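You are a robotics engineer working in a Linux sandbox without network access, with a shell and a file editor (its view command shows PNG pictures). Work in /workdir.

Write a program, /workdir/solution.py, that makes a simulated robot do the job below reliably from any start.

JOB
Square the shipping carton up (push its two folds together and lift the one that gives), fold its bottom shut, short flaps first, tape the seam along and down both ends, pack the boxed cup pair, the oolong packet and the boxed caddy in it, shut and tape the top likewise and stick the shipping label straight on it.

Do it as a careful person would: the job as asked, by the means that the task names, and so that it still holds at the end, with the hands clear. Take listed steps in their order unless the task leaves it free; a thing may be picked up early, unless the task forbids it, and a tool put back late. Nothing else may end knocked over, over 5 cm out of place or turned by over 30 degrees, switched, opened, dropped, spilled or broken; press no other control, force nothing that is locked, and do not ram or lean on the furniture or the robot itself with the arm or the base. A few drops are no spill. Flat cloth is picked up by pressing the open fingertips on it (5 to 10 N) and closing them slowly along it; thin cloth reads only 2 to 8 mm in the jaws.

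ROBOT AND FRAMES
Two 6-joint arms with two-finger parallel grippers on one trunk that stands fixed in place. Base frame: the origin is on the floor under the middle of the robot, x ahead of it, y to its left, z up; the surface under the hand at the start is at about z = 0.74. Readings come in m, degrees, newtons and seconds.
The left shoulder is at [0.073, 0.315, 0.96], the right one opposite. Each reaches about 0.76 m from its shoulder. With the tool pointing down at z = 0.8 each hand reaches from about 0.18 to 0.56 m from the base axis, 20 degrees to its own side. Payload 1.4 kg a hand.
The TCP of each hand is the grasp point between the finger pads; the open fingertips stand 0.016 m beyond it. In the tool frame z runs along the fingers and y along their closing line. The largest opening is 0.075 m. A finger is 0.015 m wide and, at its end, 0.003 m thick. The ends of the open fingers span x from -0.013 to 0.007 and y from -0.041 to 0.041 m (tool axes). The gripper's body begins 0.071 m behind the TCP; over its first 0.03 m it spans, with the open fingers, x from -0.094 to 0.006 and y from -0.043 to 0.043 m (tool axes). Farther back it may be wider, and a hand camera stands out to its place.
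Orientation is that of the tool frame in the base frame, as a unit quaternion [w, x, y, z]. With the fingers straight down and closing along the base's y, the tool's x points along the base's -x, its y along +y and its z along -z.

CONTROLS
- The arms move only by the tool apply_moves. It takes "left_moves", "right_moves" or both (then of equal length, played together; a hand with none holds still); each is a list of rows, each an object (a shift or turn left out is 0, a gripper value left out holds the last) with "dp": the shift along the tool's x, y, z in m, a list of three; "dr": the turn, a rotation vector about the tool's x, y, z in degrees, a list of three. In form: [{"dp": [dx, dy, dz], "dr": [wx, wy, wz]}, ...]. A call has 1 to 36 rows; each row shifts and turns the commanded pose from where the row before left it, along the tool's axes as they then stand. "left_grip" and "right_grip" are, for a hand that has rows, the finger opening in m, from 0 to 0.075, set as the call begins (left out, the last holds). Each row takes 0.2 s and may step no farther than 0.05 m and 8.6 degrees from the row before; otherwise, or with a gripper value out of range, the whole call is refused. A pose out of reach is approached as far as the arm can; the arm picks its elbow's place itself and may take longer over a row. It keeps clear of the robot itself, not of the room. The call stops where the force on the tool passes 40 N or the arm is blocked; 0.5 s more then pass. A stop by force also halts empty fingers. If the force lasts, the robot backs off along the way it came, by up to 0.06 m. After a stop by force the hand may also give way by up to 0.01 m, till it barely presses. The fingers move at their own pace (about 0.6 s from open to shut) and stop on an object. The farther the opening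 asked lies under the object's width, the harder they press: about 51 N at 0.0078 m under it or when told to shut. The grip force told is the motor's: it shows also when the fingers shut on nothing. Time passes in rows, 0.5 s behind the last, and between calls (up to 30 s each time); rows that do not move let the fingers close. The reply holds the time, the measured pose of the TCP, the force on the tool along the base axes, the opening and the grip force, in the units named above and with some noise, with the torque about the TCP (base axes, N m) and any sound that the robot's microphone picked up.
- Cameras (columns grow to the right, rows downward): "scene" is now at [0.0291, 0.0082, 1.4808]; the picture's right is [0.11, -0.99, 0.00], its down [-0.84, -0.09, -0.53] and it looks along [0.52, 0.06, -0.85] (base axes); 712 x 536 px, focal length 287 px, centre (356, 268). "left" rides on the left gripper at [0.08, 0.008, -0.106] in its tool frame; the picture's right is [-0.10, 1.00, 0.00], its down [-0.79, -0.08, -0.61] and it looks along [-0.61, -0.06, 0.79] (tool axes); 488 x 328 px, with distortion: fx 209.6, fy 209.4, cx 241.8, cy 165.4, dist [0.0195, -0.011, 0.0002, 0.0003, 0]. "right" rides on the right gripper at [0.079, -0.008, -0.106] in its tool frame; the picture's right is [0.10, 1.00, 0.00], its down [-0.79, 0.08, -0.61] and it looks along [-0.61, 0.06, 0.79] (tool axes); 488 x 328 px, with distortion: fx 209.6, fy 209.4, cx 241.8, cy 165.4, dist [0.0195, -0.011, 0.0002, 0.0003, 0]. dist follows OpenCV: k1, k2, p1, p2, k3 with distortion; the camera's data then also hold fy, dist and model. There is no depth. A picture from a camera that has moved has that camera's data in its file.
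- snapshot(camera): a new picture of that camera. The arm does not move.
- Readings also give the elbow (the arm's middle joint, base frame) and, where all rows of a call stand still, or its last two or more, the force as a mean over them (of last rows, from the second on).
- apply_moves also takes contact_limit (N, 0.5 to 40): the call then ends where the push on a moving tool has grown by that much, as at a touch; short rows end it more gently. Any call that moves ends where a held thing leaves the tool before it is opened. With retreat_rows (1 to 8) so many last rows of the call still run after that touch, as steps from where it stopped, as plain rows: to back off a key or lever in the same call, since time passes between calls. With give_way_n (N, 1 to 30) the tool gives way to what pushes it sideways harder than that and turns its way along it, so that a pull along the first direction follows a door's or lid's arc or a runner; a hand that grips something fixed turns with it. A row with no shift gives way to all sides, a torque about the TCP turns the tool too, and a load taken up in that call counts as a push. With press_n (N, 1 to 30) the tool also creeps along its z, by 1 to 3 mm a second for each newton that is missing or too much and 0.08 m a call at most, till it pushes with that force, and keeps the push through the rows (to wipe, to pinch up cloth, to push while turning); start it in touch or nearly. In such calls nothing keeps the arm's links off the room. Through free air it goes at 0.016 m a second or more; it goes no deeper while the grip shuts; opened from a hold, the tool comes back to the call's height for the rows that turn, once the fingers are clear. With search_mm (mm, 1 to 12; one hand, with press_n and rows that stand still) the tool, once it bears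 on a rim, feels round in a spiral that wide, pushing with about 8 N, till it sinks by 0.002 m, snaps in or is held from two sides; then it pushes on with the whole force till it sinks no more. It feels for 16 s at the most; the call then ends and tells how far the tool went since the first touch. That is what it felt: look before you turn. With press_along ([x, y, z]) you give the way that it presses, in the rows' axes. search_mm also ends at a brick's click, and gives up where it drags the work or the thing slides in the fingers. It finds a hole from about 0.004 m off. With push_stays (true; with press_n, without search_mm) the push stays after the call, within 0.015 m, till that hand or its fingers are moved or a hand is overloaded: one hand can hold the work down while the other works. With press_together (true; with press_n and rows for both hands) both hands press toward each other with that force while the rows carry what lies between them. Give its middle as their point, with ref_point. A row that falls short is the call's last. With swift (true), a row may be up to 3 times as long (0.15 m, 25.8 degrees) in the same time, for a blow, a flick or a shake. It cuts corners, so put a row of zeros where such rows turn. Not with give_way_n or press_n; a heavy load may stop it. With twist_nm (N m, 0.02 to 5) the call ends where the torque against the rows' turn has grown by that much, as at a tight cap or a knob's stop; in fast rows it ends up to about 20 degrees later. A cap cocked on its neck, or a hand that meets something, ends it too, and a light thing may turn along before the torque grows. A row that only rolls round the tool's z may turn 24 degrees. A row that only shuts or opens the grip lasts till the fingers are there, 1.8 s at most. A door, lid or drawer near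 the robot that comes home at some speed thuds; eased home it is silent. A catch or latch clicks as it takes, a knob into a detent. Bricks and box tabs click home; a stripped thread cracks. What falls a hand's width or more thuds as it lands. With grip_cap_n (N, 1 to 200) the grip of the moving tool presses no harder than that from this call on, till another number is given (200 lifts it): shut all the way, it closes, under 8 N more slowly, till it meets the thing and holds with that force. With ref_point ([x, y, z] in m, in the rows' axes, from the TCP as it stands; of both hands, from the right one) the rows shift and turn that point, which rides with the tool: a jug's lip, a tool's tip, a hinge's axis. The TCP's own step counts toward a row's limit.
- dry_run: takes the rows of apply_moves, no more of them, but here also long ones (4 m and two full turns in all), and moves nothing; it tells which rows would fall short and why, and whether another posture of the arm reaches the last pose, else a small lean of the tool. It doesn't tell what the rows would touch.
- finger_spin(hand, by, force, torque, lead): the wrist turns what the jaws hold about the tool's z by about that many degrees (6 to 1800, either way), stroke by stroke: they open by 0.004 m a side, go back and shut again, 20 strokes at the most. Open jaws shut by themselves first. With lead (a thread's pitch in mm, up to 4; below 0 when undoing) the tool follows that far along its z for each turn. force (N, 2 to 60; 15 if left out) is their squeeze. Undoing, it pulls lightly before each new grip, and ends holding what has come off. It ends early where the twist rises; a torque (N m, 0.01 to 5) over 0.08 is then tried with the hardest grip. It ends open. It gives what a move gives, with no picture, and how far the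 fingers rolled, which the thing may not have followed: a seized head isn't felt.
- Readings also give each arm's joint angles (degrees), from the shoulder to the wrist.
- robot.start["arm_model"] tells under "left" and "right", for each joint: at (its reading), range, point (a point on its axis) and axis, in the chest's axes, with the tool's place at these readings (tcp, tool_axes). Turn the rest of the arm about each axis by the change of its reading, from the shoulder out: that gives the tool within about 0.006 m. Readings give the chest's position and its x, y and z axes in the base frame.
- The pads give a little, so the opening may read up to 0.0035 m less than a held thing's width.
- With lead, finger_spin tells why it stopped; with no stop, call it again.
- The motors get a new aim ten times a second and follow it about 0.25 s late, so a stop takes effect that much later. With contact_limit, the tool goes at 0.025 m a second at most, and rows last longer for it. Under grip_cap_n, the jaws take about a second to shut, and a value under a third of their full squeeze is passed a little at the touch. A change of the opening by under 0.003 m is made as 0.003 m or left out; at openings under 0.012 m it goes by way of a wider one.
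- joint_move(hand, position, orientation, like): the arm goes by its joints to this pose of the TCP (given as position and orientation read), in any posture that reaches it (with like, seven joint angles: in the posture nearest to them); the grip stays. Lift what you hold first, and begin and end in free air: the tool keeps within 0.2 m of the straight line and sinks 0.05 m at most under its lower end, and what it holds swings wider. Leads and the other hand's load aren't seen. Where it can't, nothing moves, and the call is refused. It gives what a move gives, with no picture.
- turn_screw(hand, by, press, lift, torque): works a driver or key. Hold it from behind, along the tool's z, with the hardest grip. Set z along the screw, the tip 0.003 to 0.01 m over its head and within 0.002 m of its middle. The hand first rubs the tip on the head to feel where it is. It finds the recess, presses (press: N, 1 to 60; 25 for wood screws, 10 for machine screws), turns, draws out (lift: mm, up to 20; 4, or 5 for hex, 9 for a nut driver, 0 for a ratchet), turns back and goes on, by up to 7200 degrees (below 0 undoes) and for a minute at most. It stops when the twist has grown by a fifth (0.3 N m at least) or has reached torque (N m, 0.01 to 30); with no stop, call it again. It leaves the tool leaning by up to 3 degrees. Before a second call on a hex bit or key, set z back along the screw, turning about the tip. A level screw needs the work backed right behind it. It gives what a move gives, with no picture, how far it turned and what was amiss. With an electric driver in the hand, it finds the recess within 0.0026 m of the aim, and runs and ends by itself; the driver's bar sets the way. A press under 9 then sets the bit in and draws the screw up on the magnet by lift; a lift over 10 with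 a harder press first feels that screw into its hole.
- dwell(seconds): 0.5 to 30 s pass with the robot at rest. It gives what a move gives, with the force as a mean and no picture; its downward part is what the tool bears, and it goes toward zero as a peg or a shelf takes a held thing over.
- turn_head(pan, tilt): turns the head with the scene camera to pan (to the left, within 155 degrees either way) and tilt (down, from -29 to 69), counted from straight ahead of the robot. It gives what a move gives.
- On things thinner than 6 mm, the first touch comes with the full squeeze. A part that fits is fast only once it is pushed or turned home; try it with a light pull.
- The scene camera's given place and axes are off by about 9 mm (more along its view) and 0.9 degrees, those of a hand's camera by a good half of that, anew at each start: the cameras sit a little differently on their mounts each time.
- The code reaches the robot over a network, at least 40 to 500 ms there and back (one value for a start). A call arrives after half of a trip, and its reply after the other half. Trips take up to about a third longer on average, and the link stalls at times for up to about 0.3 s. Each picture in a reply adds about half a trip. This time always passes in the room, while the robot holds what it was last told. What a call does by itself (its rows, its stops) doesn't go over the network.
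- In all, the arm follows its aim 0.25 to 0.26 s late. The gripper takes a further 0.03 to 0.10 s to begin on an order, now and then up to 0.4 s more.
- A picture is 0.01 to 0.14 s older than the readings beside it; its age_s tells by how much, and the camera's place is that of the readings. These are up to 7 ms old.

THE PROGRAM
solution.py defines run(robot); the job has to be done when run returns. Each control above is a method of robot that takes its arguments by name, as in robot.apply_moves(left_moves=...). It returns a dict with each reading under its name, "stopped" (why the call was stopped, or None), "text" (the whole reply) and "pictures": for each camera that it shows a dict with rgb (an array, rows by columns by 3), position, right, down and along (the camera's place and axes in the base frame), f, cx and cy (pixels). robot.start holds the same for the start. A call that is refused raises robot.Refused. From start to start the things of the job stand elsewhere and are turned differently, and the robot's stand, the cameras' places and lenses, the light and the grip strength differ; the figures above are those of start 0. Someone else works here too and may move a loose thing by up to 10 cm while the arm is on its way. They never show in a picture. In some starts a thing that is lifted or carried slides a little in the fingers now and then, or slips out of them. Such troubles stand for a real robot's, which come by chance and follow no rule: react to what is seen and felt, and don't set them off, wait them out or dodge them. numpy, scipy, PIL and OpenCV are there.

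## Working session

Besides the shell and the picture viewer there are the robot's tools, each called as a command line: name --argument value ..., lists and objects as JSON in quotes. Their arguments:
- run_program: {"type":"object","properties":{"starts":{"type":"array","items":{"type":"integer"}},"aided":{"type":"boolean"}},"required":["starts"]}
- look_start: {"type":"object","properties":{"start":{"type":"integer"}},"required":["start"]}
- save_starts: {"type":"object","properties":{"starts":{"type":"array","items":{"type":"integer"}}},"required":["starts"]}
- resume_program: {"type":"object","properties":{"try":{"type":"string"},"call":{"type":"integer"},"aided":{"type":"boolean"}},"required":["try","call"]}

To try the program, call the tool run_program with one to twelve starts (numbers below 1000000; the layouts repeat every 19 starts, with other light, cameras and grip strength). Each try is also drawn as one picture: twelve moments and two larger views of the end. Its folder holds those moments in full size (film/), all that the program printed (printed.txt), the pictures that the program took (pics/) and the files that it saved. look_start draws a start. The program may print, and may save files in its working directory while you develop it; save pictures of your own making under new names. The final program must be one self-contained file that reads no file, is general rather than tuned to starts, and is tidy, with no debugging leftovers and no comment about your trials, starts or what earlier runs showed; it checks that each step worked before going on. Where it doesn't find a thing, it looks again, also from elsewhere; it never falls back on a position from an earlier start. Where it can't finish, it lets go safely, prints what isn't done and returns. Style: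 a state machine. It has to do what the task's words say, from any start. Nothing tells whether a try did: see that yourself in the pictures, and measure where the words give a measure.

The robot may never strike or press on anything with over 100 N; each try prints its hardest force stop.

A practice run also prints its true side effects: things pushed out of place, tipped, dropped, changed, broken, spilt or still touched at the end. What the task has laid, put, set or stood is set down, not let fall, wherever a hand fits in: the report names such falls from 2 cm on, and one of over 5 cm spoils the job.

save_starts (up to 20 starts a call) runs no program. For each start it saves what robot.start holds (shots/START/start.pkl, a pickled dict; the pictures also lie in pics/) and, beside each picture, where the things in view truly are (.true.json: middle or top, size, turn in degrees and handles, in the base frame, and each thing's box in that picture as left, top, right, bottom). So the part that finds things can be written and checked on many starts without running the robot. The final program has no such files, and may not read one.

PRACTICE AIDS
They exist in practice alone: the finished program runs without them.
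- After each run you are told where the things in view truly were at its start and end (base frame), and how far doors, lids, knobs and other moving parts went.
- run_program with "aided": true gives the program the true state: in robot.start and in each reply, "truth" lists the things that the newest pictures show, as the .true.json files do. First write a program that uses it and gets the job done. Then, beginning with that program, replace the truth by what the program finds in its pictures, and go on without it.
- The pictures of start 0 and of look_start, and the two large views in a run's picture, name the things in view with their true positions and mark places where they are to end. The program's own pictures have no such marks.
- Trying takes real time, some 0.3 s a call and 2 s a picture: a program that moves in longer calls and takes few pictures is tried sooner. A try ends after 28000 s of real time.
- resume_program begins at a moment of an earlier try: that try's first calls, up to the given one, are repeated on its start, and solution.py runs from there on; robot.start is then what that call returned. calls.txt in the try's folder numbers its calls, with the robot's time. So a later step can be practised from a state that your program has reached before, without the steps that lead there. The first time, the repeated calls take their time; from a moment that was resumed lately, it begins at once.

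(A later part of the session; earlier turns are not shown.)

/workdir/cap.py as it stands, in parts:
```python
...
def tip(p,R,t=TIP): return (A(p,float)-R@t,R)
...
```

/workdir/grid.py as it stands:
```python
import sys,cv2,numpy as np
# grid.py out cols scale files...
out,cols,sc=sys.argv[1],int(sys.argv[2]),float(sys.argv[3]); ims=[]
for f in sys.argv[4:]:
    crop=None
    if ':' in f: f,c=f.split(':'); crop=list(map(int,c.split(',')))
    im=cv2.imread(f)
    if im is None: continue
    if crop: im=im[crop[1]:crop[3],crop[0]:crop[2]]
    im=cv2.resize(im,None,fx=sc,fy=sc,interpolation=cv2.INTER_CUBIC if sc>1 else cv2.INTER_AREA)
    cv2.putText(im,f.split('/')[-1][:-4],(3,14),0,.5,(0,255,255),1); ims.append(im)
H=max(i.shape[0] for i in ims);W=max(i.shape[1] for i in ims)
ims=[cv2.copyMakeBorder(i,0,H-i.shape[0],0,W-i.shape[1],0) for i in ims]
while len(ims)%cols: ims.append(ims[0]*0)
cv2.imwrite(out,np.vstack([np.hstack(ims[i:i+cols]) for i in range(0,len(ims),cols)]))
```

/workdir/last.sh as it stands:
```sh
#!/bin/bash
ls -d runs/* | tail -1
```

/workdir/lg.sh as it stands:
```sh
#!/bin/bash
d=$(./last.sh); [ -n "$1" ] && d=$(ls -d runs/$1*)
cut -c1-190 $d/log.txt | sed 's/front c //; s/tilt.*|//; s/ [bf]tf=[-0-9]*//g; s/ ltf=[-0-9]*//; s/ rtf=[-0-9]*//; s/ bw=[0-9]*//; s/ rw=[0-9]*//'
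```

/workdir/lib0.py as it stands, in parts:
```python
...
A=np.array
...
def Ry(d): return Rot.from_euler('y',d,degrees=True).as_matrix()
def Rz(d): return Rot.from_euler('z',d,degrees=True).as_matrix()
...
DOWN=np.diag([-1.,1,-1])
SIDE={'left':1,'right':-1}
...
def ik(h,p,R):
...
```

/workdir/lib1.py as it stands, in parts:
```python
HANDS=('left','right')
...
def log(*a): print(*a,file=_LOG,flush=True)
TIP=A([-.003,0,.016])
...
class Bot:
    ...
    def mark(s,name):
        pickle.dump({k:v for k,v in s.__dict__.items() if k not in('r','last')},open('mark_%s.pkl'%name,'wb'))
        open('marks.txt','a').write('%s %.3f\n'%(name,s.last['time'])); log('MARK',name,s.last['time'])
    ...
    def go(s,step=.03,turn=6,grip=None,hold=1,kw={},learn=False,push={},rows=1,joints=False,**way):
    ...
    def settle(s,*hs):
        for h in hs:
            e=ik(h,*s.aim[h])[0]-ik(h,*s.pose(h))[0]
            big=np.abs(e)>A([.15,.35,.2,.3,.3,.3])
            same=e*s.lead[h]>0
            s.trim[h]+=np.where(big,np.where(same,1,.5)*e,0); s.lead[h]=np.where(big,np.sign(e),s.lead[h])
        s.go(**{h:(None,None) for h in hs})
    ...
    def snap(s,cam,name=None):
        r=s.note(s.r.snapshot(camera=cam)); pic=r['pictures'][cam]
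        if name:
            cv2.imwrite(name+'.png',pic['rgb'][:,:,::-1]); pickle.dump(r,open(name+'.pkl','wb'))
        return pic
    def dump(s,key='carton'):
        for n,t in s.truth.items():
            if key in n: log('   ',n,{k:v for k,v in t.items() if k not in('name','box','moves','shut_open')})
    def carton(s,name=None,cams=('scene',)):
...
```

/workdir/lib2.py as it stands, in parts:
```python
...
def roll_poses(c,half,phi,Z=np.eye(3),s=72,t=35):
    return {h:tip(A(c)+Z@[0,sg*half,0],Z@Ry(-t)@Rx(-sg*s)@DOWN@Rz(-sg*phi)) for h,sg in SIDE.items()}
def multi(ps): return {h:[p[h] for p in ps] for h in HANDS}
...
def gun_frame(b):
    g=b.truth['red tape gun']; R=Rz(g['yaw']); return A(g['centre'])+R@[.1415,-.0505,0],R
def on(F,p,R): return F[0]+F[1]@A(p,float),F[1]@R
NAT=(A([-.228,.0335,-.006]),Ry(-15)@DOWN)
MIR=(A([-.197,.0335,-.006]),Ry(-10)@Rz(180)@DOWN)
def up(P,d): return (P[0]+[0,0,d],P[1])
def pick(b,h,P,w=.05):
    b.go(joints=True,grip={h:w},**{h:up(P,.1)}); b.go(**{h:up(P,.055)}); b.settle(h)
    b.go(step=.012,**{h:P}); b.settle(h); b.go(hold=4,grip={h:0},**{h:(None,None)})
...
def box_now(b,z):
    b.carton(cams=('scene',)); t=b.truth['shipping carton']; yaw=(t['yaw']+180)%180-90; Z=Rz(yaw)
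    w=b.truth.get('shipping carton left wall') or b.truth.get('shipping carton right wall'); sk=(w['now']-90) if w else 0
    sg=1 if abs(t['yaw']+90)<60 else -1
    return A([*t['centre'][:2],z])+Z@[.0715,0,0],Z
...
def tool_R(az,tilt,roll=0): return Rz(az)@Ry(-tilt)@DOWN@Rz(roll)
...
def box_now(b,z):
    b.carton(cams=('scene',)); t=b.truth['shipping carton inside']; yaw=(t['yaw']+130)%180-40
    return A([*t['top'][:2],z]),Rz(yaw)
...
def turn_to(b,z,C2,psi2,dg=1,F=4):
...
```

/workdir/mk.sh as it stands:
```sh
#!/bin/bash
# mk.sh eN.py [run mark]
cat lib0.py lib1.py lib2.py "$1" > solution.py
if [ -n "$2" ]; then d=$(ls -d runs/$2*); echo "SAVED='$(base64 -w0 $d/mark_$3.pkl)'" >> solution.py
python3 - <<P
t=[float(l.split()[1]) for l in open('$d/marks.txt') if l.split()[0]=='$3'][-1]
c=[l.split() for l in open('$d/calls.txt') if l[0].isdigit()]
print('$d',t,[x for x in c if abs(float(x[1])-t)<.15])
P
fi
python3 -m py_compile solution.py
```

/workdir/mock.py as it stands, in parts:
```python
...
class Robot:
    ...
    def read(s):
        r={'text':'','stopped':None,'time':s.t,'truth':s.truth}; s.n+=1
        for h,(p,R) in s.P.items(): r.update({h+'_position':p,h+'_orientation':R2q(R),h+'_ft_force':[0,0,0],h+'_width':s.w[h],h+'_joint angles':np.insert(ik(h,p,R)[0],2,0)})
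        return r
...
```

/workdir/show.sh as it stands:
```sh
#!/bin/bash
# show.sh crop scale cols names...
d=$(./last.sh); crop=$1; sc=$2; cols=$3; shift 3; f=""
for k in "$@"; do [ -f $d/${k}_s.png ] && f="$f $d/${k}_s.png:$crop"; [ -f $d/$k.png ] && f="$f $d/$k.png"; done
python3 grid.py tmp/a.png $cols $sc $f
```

View /workdir/tmp/a.png

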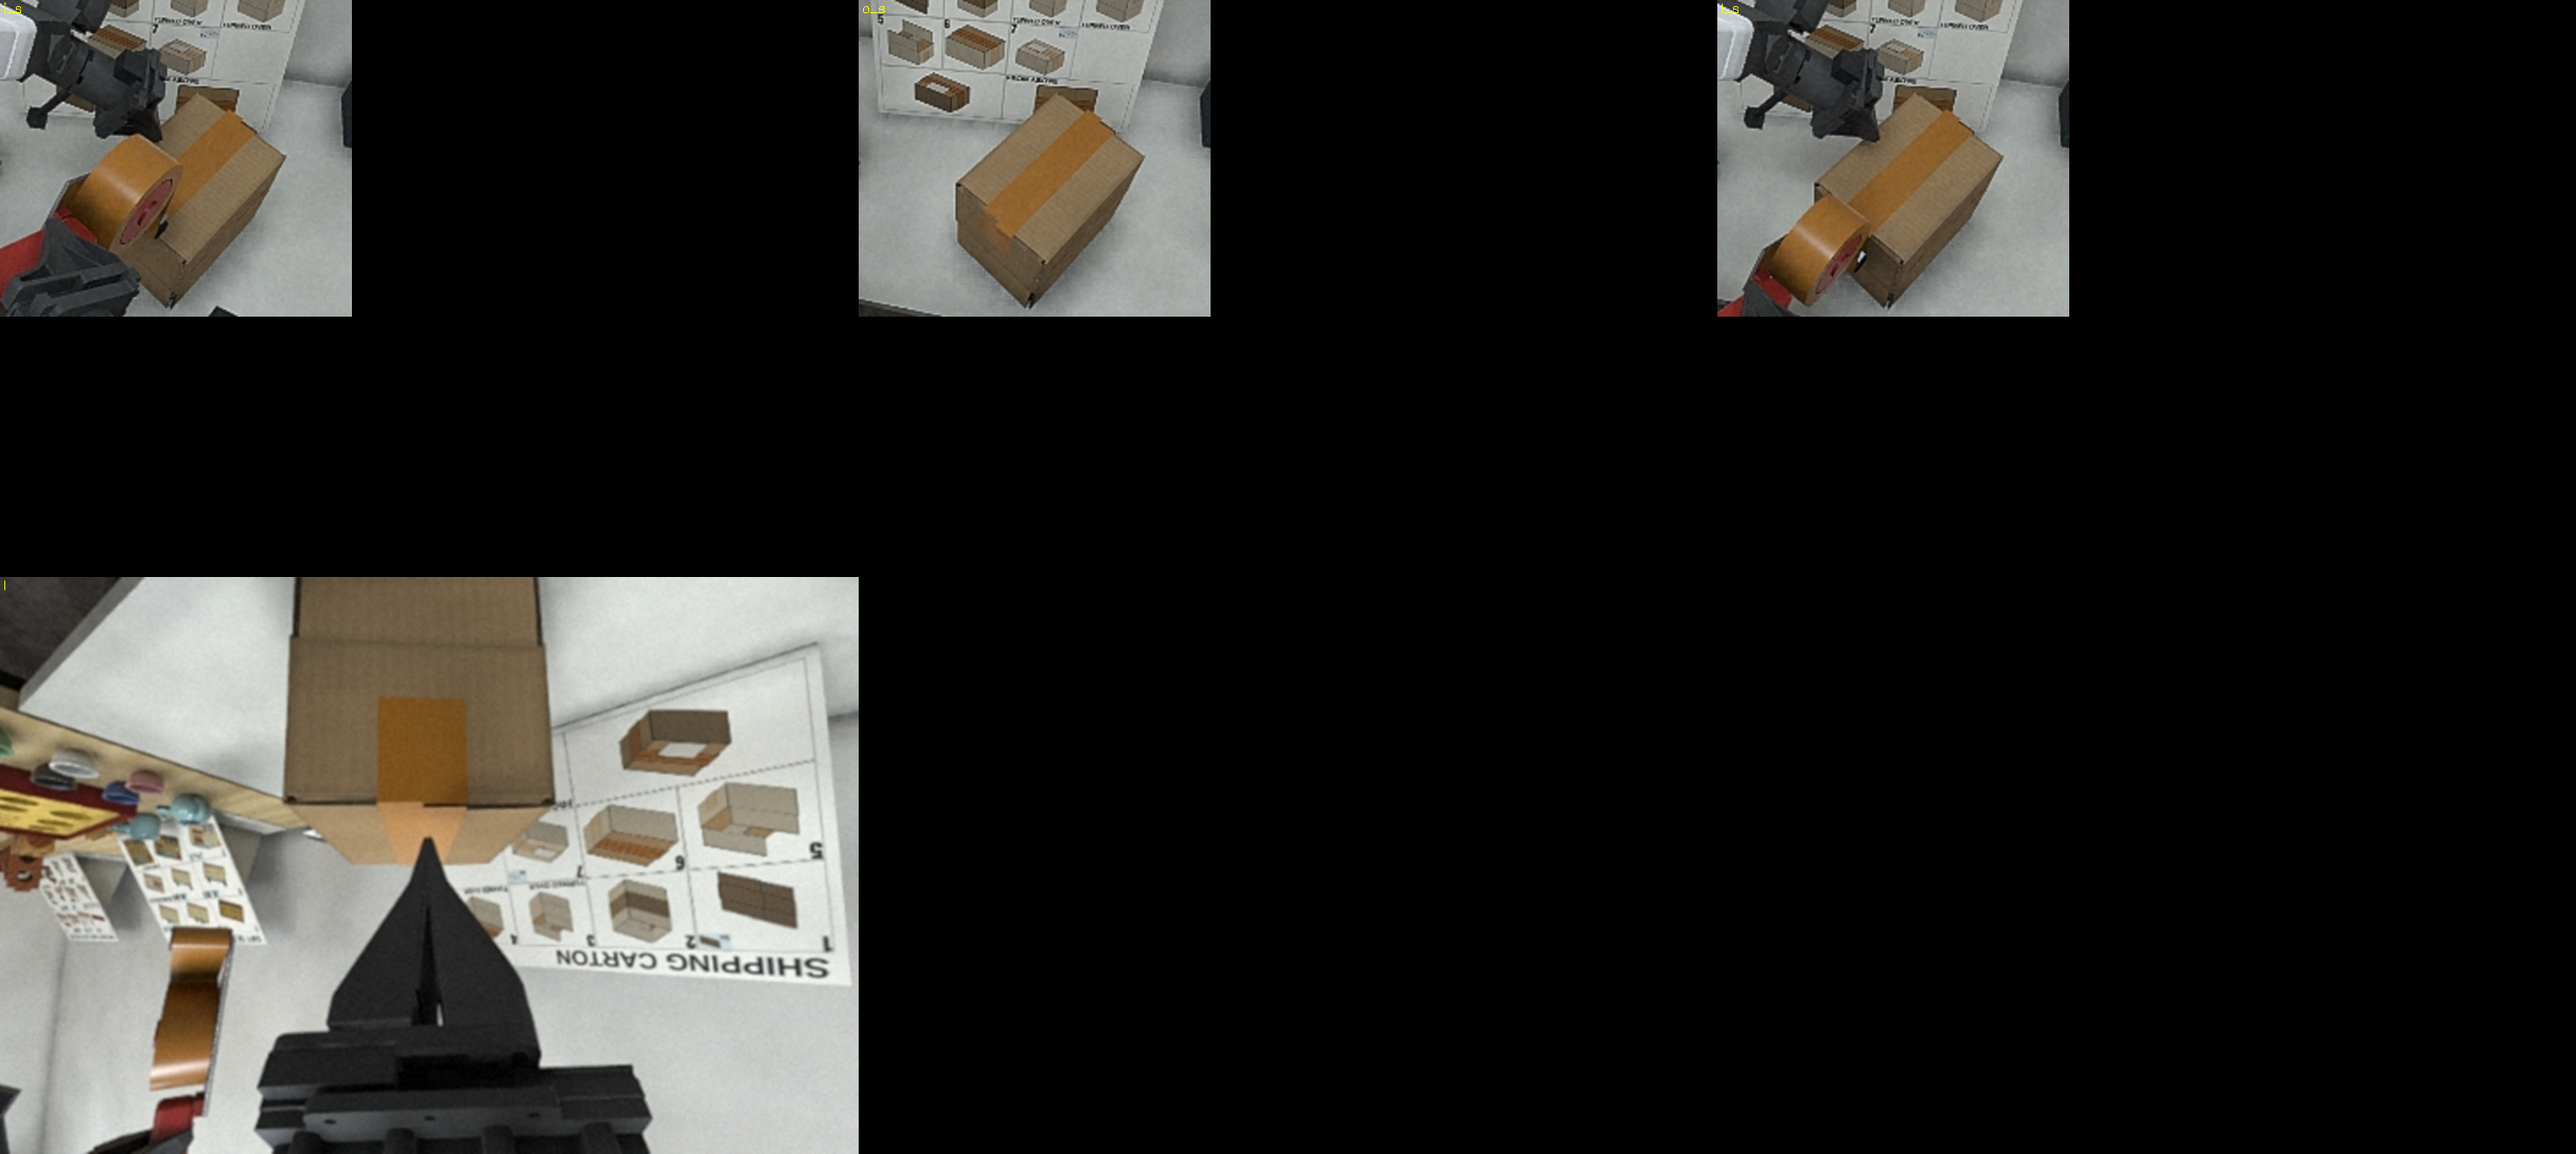

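```bash
cd /workdir && cat >> lib2.py <<'E'
def put_gun(b,F2,F):
    b.go(joints=True,right=up(on(F2,*MIR),.15)); b.go(right=up(on(F2,*MIR),.04)); b.settle('right')
    b.go(step=.008,right=on(F2,*MIR),push={'right':[0,0,0]})
    b.go(hold=3,right=(None,None),grip={'right':.05}); b.go(right=up(on(F2,*MIR),.1))
    b.snap('scene'); b.snap('right'); b.dump('gun'); F2=F2 if 'MOCK' in globals() else gun_frame(b)
    pick(b,'right',on(F2,*NAT))
    b.go(step=.01,right=up(on(F2,*NAT),.03),push={'right':[0,0,4.5]})
    b.go(step=.015,right=up(on(F,*NAT),.03))
    b.go(step=.008,right=on(F,*NAT),push={'right':[0,0,0]})
    b.go(hold=3,right=(None,None),grip={'right':.05}); b.go(right=up(on(F,*NAT),.1)); b.snap('scene'); b.snap('right'); b.dump('gun')
E
cat > t.py <<'E'
exec(open('cap.py').read())
for x,y in((.36,.05),(.42,.05),(.48,.05),(.42,.15),(.42,-.05)):
  for s,t in((72,35),(72,60),(78,60),(78,90),(80,35)):
    ok=[ph for ph in range(-180,270,5) if min(ik(h,*P)[1] for z in(.83,.86,.91) for h,P in roll_poses([x,y,z],.1035,ph,s=s,t=t).items())>3]
    print(x,y,s,t,ok[:1],ok[-1:],len(ok)*5-5)
E
python3 t.py
```

```text
0.36 0.05 72 35 [-100] [265] 200
0.36 0.05 72 60 [-30] [70] 100
0.36 0.05 78 60 [-10] [60] 70
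0.36 0.05 78 90 [] [] -5
0.36 0.05 80 35 [-80] [85] 165
0.42 0.05 72 35 [-105] [265] 215
0.42 0.05 72 60 [-90] [100] 190
0.42 0.05 78 60 [-80] [100] 180
0.42 0.05 78 90 [] [] -5
0.42 0.05 80 35 [-85] [85] 170
0.48 0.05 72 35 [-105] [265] 215
0.48 0.05 72 60 [-110] [265] 235
0.48 0.05 78 60 [-100] [265] 210
0.48 0.05 78 90 [15] [110] 95
0.48 0.05 80 35 [-90] [90] 180
0.42 0.15 72 35 [-45] [80] 125
0.42 0.15 72 60 [-20] [95] 115
0.42 0.15 78 60 [] [] -5
0.42 0.15 78 90 [] [] -5
0.42 0.15 80 35 [] [] -5
0.42 -0.05 72 35 [-105] [265] 215
0.42 -0.05 72 60 [-90] [100] 190
0.42 -0.05 78 60 [-80] [100] 180
0.42 -0.05 78 90 [] [] -5
0.42 -0.05 80 35 [-85] [85] 170
```

```bash
cd /workdir && cat >> lib2.py <<'E'
def clamp_pose(c,half,phi,gam,h,Z=np.eye(3)):
    """open fingertips on a side wall; phi 90: camera below, 0: camera toward the robot; gam: tool pitched toward its camera side"""
    sg=SIDE[h]
    R=Z@Ry(90-phi)@tool_R(-sg*90,90)@Ry(gam)
    return tip(A(c)+Z@[0,sg*half,0],R,A([-.003-.006*np.clip(gam/20,-1,1),0,.016]))
E
cat > t.py <<'E'
exec(open('cap.py').read())
print(clamp_pose([0,0,0],0,0,0,'left')[1][:,0],clamp_pose([0,0,0],0,90,30,'left')[1][:,2])
for x,y in((.34,.05),(.42,.05),(.48,.05),(.42,.15),(.34,.15),(.42,-.05)):
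  s=''
  for ph in range(-90,91,30):
    ok=[g for g in range(-50,51,5) if min(ik(h,*clamp_pose([x,y,z],.1035,ph,g,h))[1] for z in(.83,.9) for h in HANDS)>3]
    s+=' %d:%s'%(ph,(ok[0],ok[-1],len(ok)*5-5-ok[-1]+ok[0]) if ok else None)
  print(x,y,s)
E
python3 t.py
```

```text
[-1.  0. -0.] [ 0.    -0.866 -0.5  ]
0.34 0.05  -90:(-50, -30, 0) -60:(-50, -20, 0) -30:None 0:None 30:None 60:(10, 50, 0) 90:(15, 50, 0)
0.42 0.05  -90:(-50, -25, 0) -60:(-50, -15, 0) -30:(-50, -10, 0) 0:None 30:None 60:None 90:(10, 50, 0)
0.48 0.05  -90:(-50, -20, 0) -60:(-50, -15, 0) -30:(-50, -10, 0) 0:(-15, -15, 0) 30:None 60:None 90:(10, 50, 0)
0.42 0.15  -90:None -60:None -30:(-50, -20, 0) 0:None 30:None 60:None 90:(35, 50, 0)
0.34 0.15  -90:None -60:None -30:(-50, -40, 0) 0:None 30:None 60:None 90:(40, 50, 0)
0.42 -0.05  -90:(-50, -25, 0) -60:(-50, -15, 0) -30:(-50, -10, 0) 0:None 30:None 60:None 90:(10, 50, 0)
```

```bash
cd /workdir && cat >> lib2.py <<'E'
def roll_at(c,half,phi,Z=np.eye(3)):
    k=min(1,abs(phi)/80)**2
    return roll_poses(c,half,phi,Z,s=72-(20 if phi<0 else 15)*k,t=35-25*k)
def roll_over(b,C2,F=8):
    C,Z=box_now(b,.835); f=lambda F: {h:Z@[0,-sg*F,0] for h,sg in SIDE.items()}
    b.quiet=True
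    b.go(joints=True,grip={h:0 for h in HANDS},**multi([roll_at(C+[0,0,.08],.14,-90,Z),roll_at(C,.125,-90,Z)])); b.settle(*HANDS); b.carton('r0')
    b.go(step=.008,**roll_at(C,.1035,-90,Z)); b.quiet=False; b.go(rows=3,push=f(F),**roll_at(C,.1035,-90,Z))
    c=A([*C2,.9]); b.go(step=.012,**roll_at(c,.1035,-90)); b.carton('r1'); b.dump('inside')
    for a in(-90,-30,30):
        b.go(turn=6,**multi([roll_at(c,.1035,a+k) for k in(15,30,45,60)])); b.carton('r%d'%(a+60)); log(b.truth.get('shipping carton'))
    c[2]=.812; b.go(step=.01,**roll_at(c,.1035,90)); b.carton('r4')
    b.go(rows=3,push=f(0),**roll_at(c,.1035,90)); b.go(step=.01,**multi([roll_at(c,.13,90),roll_at(c+[0,0,.1],.15,90)])); b.carton('r5')
E
cat > e31.py <<'E'
def run(robot):
    b=Bot(robot); b.at['right']=TIP; b.quiet=True
    fr=lambda c,y:(A(c)+Rz(y)@[.1415,-.0505,0],Rz(y))
    b.go(joints=True,left=([.33,.25,1.0],DOWN))
    put_gun(b,fr([.402,-.282,.769],-57),fr([.422,-.293,.769],-2)); b.mark('a')
    turn_to(b,.903,(.41,.05),0); b.mark('b')
    roll_over(b,(.41,.05)); b.mark('c')
E
./mk.sh e31.py 051 e;  python3 mock.py runs/051_start2/mark_e.pkl 2>&1 | tail -3
```

```text
runs/051_start2 305.3 [['237', '305.3', 's', 'apply_moves'], ['238', '305.4', 's', 'snapshot']]
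mock ok 40 calls 58 s
```

resume_program --try "051_start2" --call 238 --aided true

```text
start 2: the program ran to its end; ended at 390 s after 55 calls; force stops 0; side effects: none; picture: runs/052_start2/film.png
truly, at the start (base frame, m): shipping carton middle [0.451, 0.109, 0.742], turned -90.0 degrees; boxed cup pair middle [0.312, 0.384, 0.759], turned -35.0 degrees; shipping carton inside top [0.408, 0.109, 0.813], turned -90.0 degrees; oolong packet middle [0.453, 0.318, 0.757], turned 132.0 degrees; boxed caddy middle [0.554, 0.417, 0.76], turned -129.0 degrees; shipping label middle [0.628, -0.335, 0.815], turned -90.0 degrees; shipping carton back bottom flap middle [0.366, -0.03, 0.751], turned to 0.0 degrees (shut 90.0, open 0.0); millstone lid middle [0.345, 0.51, 0.752], turned 90.0 degrees; shipping carton back wall middle [0.45, -0.031, 0.751], turned to 178.0 degrees (shut 90.0, open 0.0); shipping carton front bottom flap middle [0.367, 0.109, 0.742], turned to 0.0 degrees (shut 90.0, open 0.0); millstone bowl middle [0.475, 0.524, 0.771], turned -30.0 degrees; shipping carton left bottom flap middle [0.371, 0.14, 0.748], turned to 0.0 degrees (shut 90.0, open 0.0); shipping carton left wall middle [0.451, 0.139, 0.748], turned to 2.0 degrees (shut 90.0, open 0.0); infuser basket middle [0.335, 0.6, 0.758], turned 90.0 degrees; shipping carton back top flap middle [0.534, -0.031, 0.751], turned to 0.0 degrees (shut 90.0, open 0.0); shipping carton left top flap middle [0.531, 0.139, 0.748], turned to 0.0 degrees (shut 90.0, open 0.0)
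truly, at the end (base frame, m): shipping carton middle [0.488, 0.054, 0.79], turned -90.0 degrees; boxed cup pair middle [0.312, 0.384, 0.759], turned -35.0 degrees; oolong packet middle [0.453, 0.318, 0.757], turned 132.0 degrees; shipping label middle [0.628, -0.335, 0.815], turned -90.0 degrees; shipping carton left top flap middle [0.417, 0.152, 0.871], turned to 0.9 degrees (shut 90.0, open 0.0); shipping carton right top flap middle [0.417, -0.051, 0.871], turned to -0.0 degrees (shut 90.0, open 0.0); shipping carton left wall middle [0.416, 0.153, 0.791], turned to 87.2 degrees (shut 90.0, open 0.0); shipping carton right wall middle [0.416, -0.051, 0.791], turned to 87.2 degrees (shut 90.0, open 0.0); shipping carton back top flap middle [0.346, 0.048, 0.876], turned to 1.4 degrees (shut 90.0, open 0.0); shipping carton front top flap middle [0.489, 0.054, 0.874], turned to 0.7 degrees (shut 90.0, open 0.0); shipping carton left bottom flap middle [0.417, 0.117, 0.746], turned to 89.8 degrees (shut 90.0, open 0.0); shipping carton right bottom flap middle [0.414, -0.015, 0.747], turned to 89.8 degrees (shut 90.0, open 0.0); shipping carton back wall middle [0.344, 0.048, 0.792], turned to 92.8 degrees (shut 90.0, open 0.0); shipping carton front bottom flap middle [0.451, 0.054, 0.742], turned to 90.1 degrees (shut 90.0, open 0.0); shipping carton back bottom flap middle [0.379, 0.048, 0.743], turned to 89.2 degrees (shut 90.0, open 0.0); red tape gun middle [0.421, -0.295, 0.769], turned -2.0 degrees
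truly, parts that move: shipping carton back bottom flap turns from 90 (shut) to 0 (open) degrees: 0 at the start, 0 to 89.3 on the way, 89.2 at the end; shipping carton back wall turns from 90 (shut) to 0 (open) degrees: 178 at the start, 92.7 to 178 on the way, 92.8 at the end; shipping carton front bottom flap turns from 90 (shut) to 0 (open) degrees: 0 at the start, 0 to 90.4 on the way, 90.1 at the end; shipping carton left bottom flap turns from 90 (shut) to 0 (open) degrees: 0 at the start, 0 to 90 on the way, 89.8 at the end; shipping carton left wall turns from 90 (shut) to 0 (open) degrees: 2 at the start, 2 to 87.3 on the way, 87.2 at the end; shipping carton back top flap turns from 90 (shut) to 0 (open) degrees: 0 at the start, 0 to 1.4 on the way, 1.4 at the end; shipping carton left top flap turns from 90 (shut) to 0 (open) degrees: 0 at the start, 0 to 1 on the way, 0.9 at the end; shipping carton right bottom flap turns from 90 (shut) to 0 (open) degrees: 90 at the start, 89.8 to 90 on the way, 89.8 at the end
```

```bash
cd /workdir && rm -f tmp/a.png; ./lg.sh | cut -c1-150| tail -50; ./show.sh 200,130,560,370 1 3 r0 r1 r-30 r30 r90 r5;  tail -3 $(./last.sh)/calls.txt
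```

```text
    red tape gun {'centre': [0.407, -0.292, 0.769], 'size': [0.307, 0.125, 0.058], 'yaw': -57.0, 'tilt': 0, 'foot_top_z': [0.74, 0.798], 'handles': [[
    red tape gun {'centre': [0.421, -0.295, 0.769], 'size': [0.307, 0.125, 0.058], 'yaw': -2.0, 'tilt': 0, 'foot_top_z': [0.74, 0.798], 'handles': [[0
MARK a 343.1
   CARTON None [0.367, -0.084, 0.859] yaw -32.0  bbf=89 fbf=90 lbf=89 lw=87
t352.4 l [0.3602 0.0945 0.8683] e [ 5 -3  5] [-1.  -2.1 -0.1] F [-3.7  2.8  0.4] w 0.0361
t352.4 r [ 0.4562 -0.1393  0.8649] e [2 4 2] [ 1.1 -0.3 -0.1] F [ 4.  -3.8 -1.2] w 0.0357
   CARTON t0 [0.37, -0.084, 0.859] yaw -32.0  bbf=89 fbf=90 lbf=89 lw=87
t354.0 l [0.3966 0.1196 0.865 ] e [ 8 -4  2] [-1.1 -2.8 -0.4] F [-3.4  1.6  0.5] w 0.0361
t354.0 r [ 0.4295 -0.133   0.8654] e [5 0 2] [ 0.9 -1.1  0.1] F [ 4.  -3.7 -0.7] w 0.0357
t355.4 l [0.4363 0.1371 0.8573] e [14 -5 -6] [-1.  -2.3  0.6] F [-2.1 -0.4  0.8] w 0.0361
t355.4 r [ 0.3911 -0.114   0.866 ] e [-1  2  3] [ 0.5 -0.6  1.9] F [ 2.9 -2.8 -1.7] w 0.0357
t357.1 l [0.4583 0.1488 0.8548] e [ 3 -4 -8] [-0.7 -0.7  0.2] F [-3.2  0.2  1.5] w 0.0361
t357.1 r [ 0.3695 -0.0876  0.8693] e [8 2 6] [-0.3 -1.6  0.4] F [ 1.7 -1.5 -1.6] w 0.0357
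t358.7 l [0.4868 0.156  0.8543] e [ 1  0 -9] [0.6 0.1 0.2] F [-3.3  2.9  1.1] w 0.0357
t358.7 r [ 0.3415 -0.0531  0.8683] e [7 3 5] [-0.7 -1.5 -0.1] F [ 0.5 -1.8 -0.5] w 0.0357
   CARTON t1 [0.347, 0.053, 0.868] yaw -94.0  bbf=89 fbf=90 lbf=89 lw=87 rbf=89
   CARTON t2 [0.346, 0.053, 0.859] yaw -93.0  bbf=89 fbf=90 lbf=89 lw=87 rbf=89
MARK b 362.7
   CARTON None [0.346, 0.053, 0.859] yaw -93.0  bbf=89 fbf=90 lbf=89 lw=87 rbf=89
   CARTON r0 [0.346, 0.053, 0.859] yaw -93.0  bbf=89 fbf=90 lbf=89 lw=87 rbf=89
t370.5 l [0.4256 0.1638 0.8396] e [ 3 -2 -3] [-0.  -0.9 -0.1] F [ 1.9  9.1 -1.5] w 0.0
t370.5 r [ 0.4107 -0.0693  0.8431] e [0 0 1] [ 0.6 -0.2  0.1] F [-2.2 -9.5  0.9] w 0.0
t372.5 l [0.4112 0.1655 0.9041] e [ 3 -2 -3] [-0.6  0.2 -0.2] F [ 0.2  7.3 -2.5] w 0.0
t372.5 r [ 0.4141 -0.0688  0.908 ] e [ 5 -1  1] [-0.2 -1.7 -0.4] F [-0.9 -6.3 -2.1] w 0.0
   CARTON r1 [0.34, 0.05, 0.921] yaw -89.0  bbf=89 fbf=90 lbf=89 lw=87 rbf=89
    shipping carton inside {'top': [0.41, 0.052, 0.965], 'size': [0.188, 0.128], 'yaw': -89.0}
t375.2 l [0.4029 0.1691 0.8954] e [-3  0 -7] [ 1.1  0.4 -0.9] F [-3.   5.8  0.4] w 0.0
t375.2 r [ 0.4077 -0.0693  0.9013] e [ 2  0 -1] [-0.5 -1.5  0.1] F [-0.1 -6.2  1.9] w 0.0
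   CARTON r-30 [0.362, 0.054, 0.955] yaw -89.0  bbf=89 fbf=90 lbf=89 lw=87 rbf=89
{'name': 'shipping carton', 'centre': [0.362, 0.054, 0.955], 'size': [0.2, 0.096, 0.004], 'yaw': -89.0, 'tilt': 119, 'foot_top_z': [0.911, 0.999]}
t378.5 l [0.4036 0.1688 0.8987] e [-1  1 -6] [ 0.7 -0.7 -0.7] F [-2.5  7.3 -0.1] w 0.0
t378.5 r [ 0.405  -0.0707  0.9026] e [ 1 -3 -2] [-0.5 -1.4 -0.1] F [-2.7 -8.2 -0.8] w 0.0
   CARTON r30 [0.437, 0.054, 0.969] yaw -91.0  bbf=89 fbf=90 lbf=89 lw=87
{'name': 'shipping carton', 'centre': [0.437, 0.054, 0.969], 'size': [0.2, 0.096, 0.004], 'yaw': -91.0, 'tilt': 176, 'foot_top_z': [0.964, 0.974]}
t382.4 l [0.4091 0.1689 0.9043] e [ 1  4 -7] [ 0.5 -0.6  0.3] F [ 1.9 10.2 -1.4] w 0.0
t382.4 r [ 0.4112 -0.0694  0.9115] e [ 3 -4  0] [ 0.3 -1.4 -0.3] F [ 2.5 -8.5 -1.9] w 0.0
   CARTON r90 [0.495, 0.053, 0.886] yaw -91.0  bbf=89 fbf=90 lbf=89 lw=87 rbf=89
{'name': 'shipping carton', 'centre': [0.495, 0.053, 0.886], 'size': [0.2, 0.096, 0.004], 'yaw': -91.0, 'tilt': 108, 'foot_top_z': [0.836, 0.937]}
t385.1 l [0.4095 0.1683 0.8337] e [ 1  3 11] [-2.4 -1.   0.7] F [-1.8 12.8  6.4] w 0.0
t385.1 r [ 0.4124 -0.0699  0.8338] e [ 4 -5 11] [ 1.8 -1.2 -0.4] F [ -3.9 -15.8   5.6] w 0.0
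   CARTON r4 [0.487, 0.053, 0.79] yaw -90.0  bbf=89 fbf=90 lbf=89 lw=87 rbf=89
t386.6 l [0.4105 0.1706 0.8254] e [2 5 2] [-0.8 -1.   0.9] F [-1.4  2.6  2.9] w 0.0
t386.6 r [ 0.4137 -0.0707  0.8302] e [ 6 -5  7] [ 1.  -1.4 -0.7] F [-2.3 -2.2  2.5] w 0.0
t390.1 l [0.4127 0.214  0.9176] e [ 5  2 -5] [ 0.6 -1.4  0.2] F [-0.3 -0.7 -2.2] w 0.0
t390.1 r [ 0.4089 -0.1136  0.9239] e [ 1 -2  1] [ 0.  -0.8 -0.1] F [-0.7  0.  -1.9] w 0.0
   CARTON r5 [0.488, 0.054, 0.79] yaw -90.0  bbf=89 fbf=90 lbf=89 lw=87 rbf=89
MARK c 390.1
291 386.6 s apply_moves
292 390.1 s apply_moves
293 390.2 s snapshot
```

View /workdir/tmp/a.png

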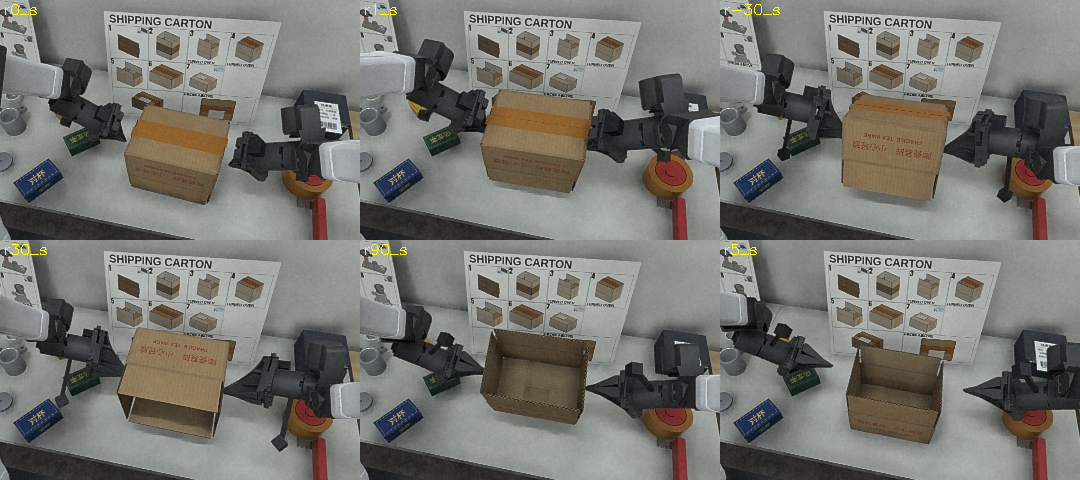

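```bash
cd /workdir && cat > t.py <<'E'
exec(open('cap.py').read())
# tool_R(az,tilt): pointing toward az, camera below/behind.  camera side up => tilt negative
for name,az,u in(('cam left',-90,.037),('cam right',90,-.058)):
  for yaw in(0,-15):
    print(name,yaw)
    for x in(.33,.40,.47):
        print('  ',x,' '.join('%4.0f/%-4.0f'%tuple(ik('left',A([x,y,z])+Rz(yaw)@[0,u,0],Rz(yaw)@tool_R(az,-18))[1] for z in(.79,.97)) for y in(-.05,0,.05,.1,.15,.2)))
print(tool_R(-90,-18)[:,0],tool_R(-90,-18)[:,2])
E
python3 t.py
```

```text
cam left 0
   0.33   10/-28    22/-15    30/-5     37/1      43/6      49/10  
   0.4  -13/-58    11/-26    22/-16    30/-5     37/2      42/7   
   0.47  -59/-101  -24/-68     6/-38    19/-24    27/-11    33/-2  
cam left -15
   0.33   17/-26    28/-8     36/1      43/6      49/11     45/14  
   0.4   -1/-45    19/-24    29/-7     37/2      44/8      39/13  
   0.47  -43/-86    -8/-53    18/-23    28/-12    35/-0     35/6   
cam right 0
   0.33  -23/-23   -18/-18   -12/-12    -5/-5      4/4      14/14  
   0.4  -16/-16   -11/-11    -6/-6      1/1       8/8      17/17  
   0.47  -11/-17    -6/-6     -1/-1      5/5      12/12     19/14  
cam right -15
   0.33   -7/-7     -2/-2      4/4      11/11     20/20     30/19  
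   0.4   -0/-0      5/5      10/10     17/17     24/17     33/15  
   0.47    5/-30    10/-9     15/3      21/6      28/7      34/6   
[-0.      0.9511  0.309 ] [-0.      0.309  -0.9511]
```

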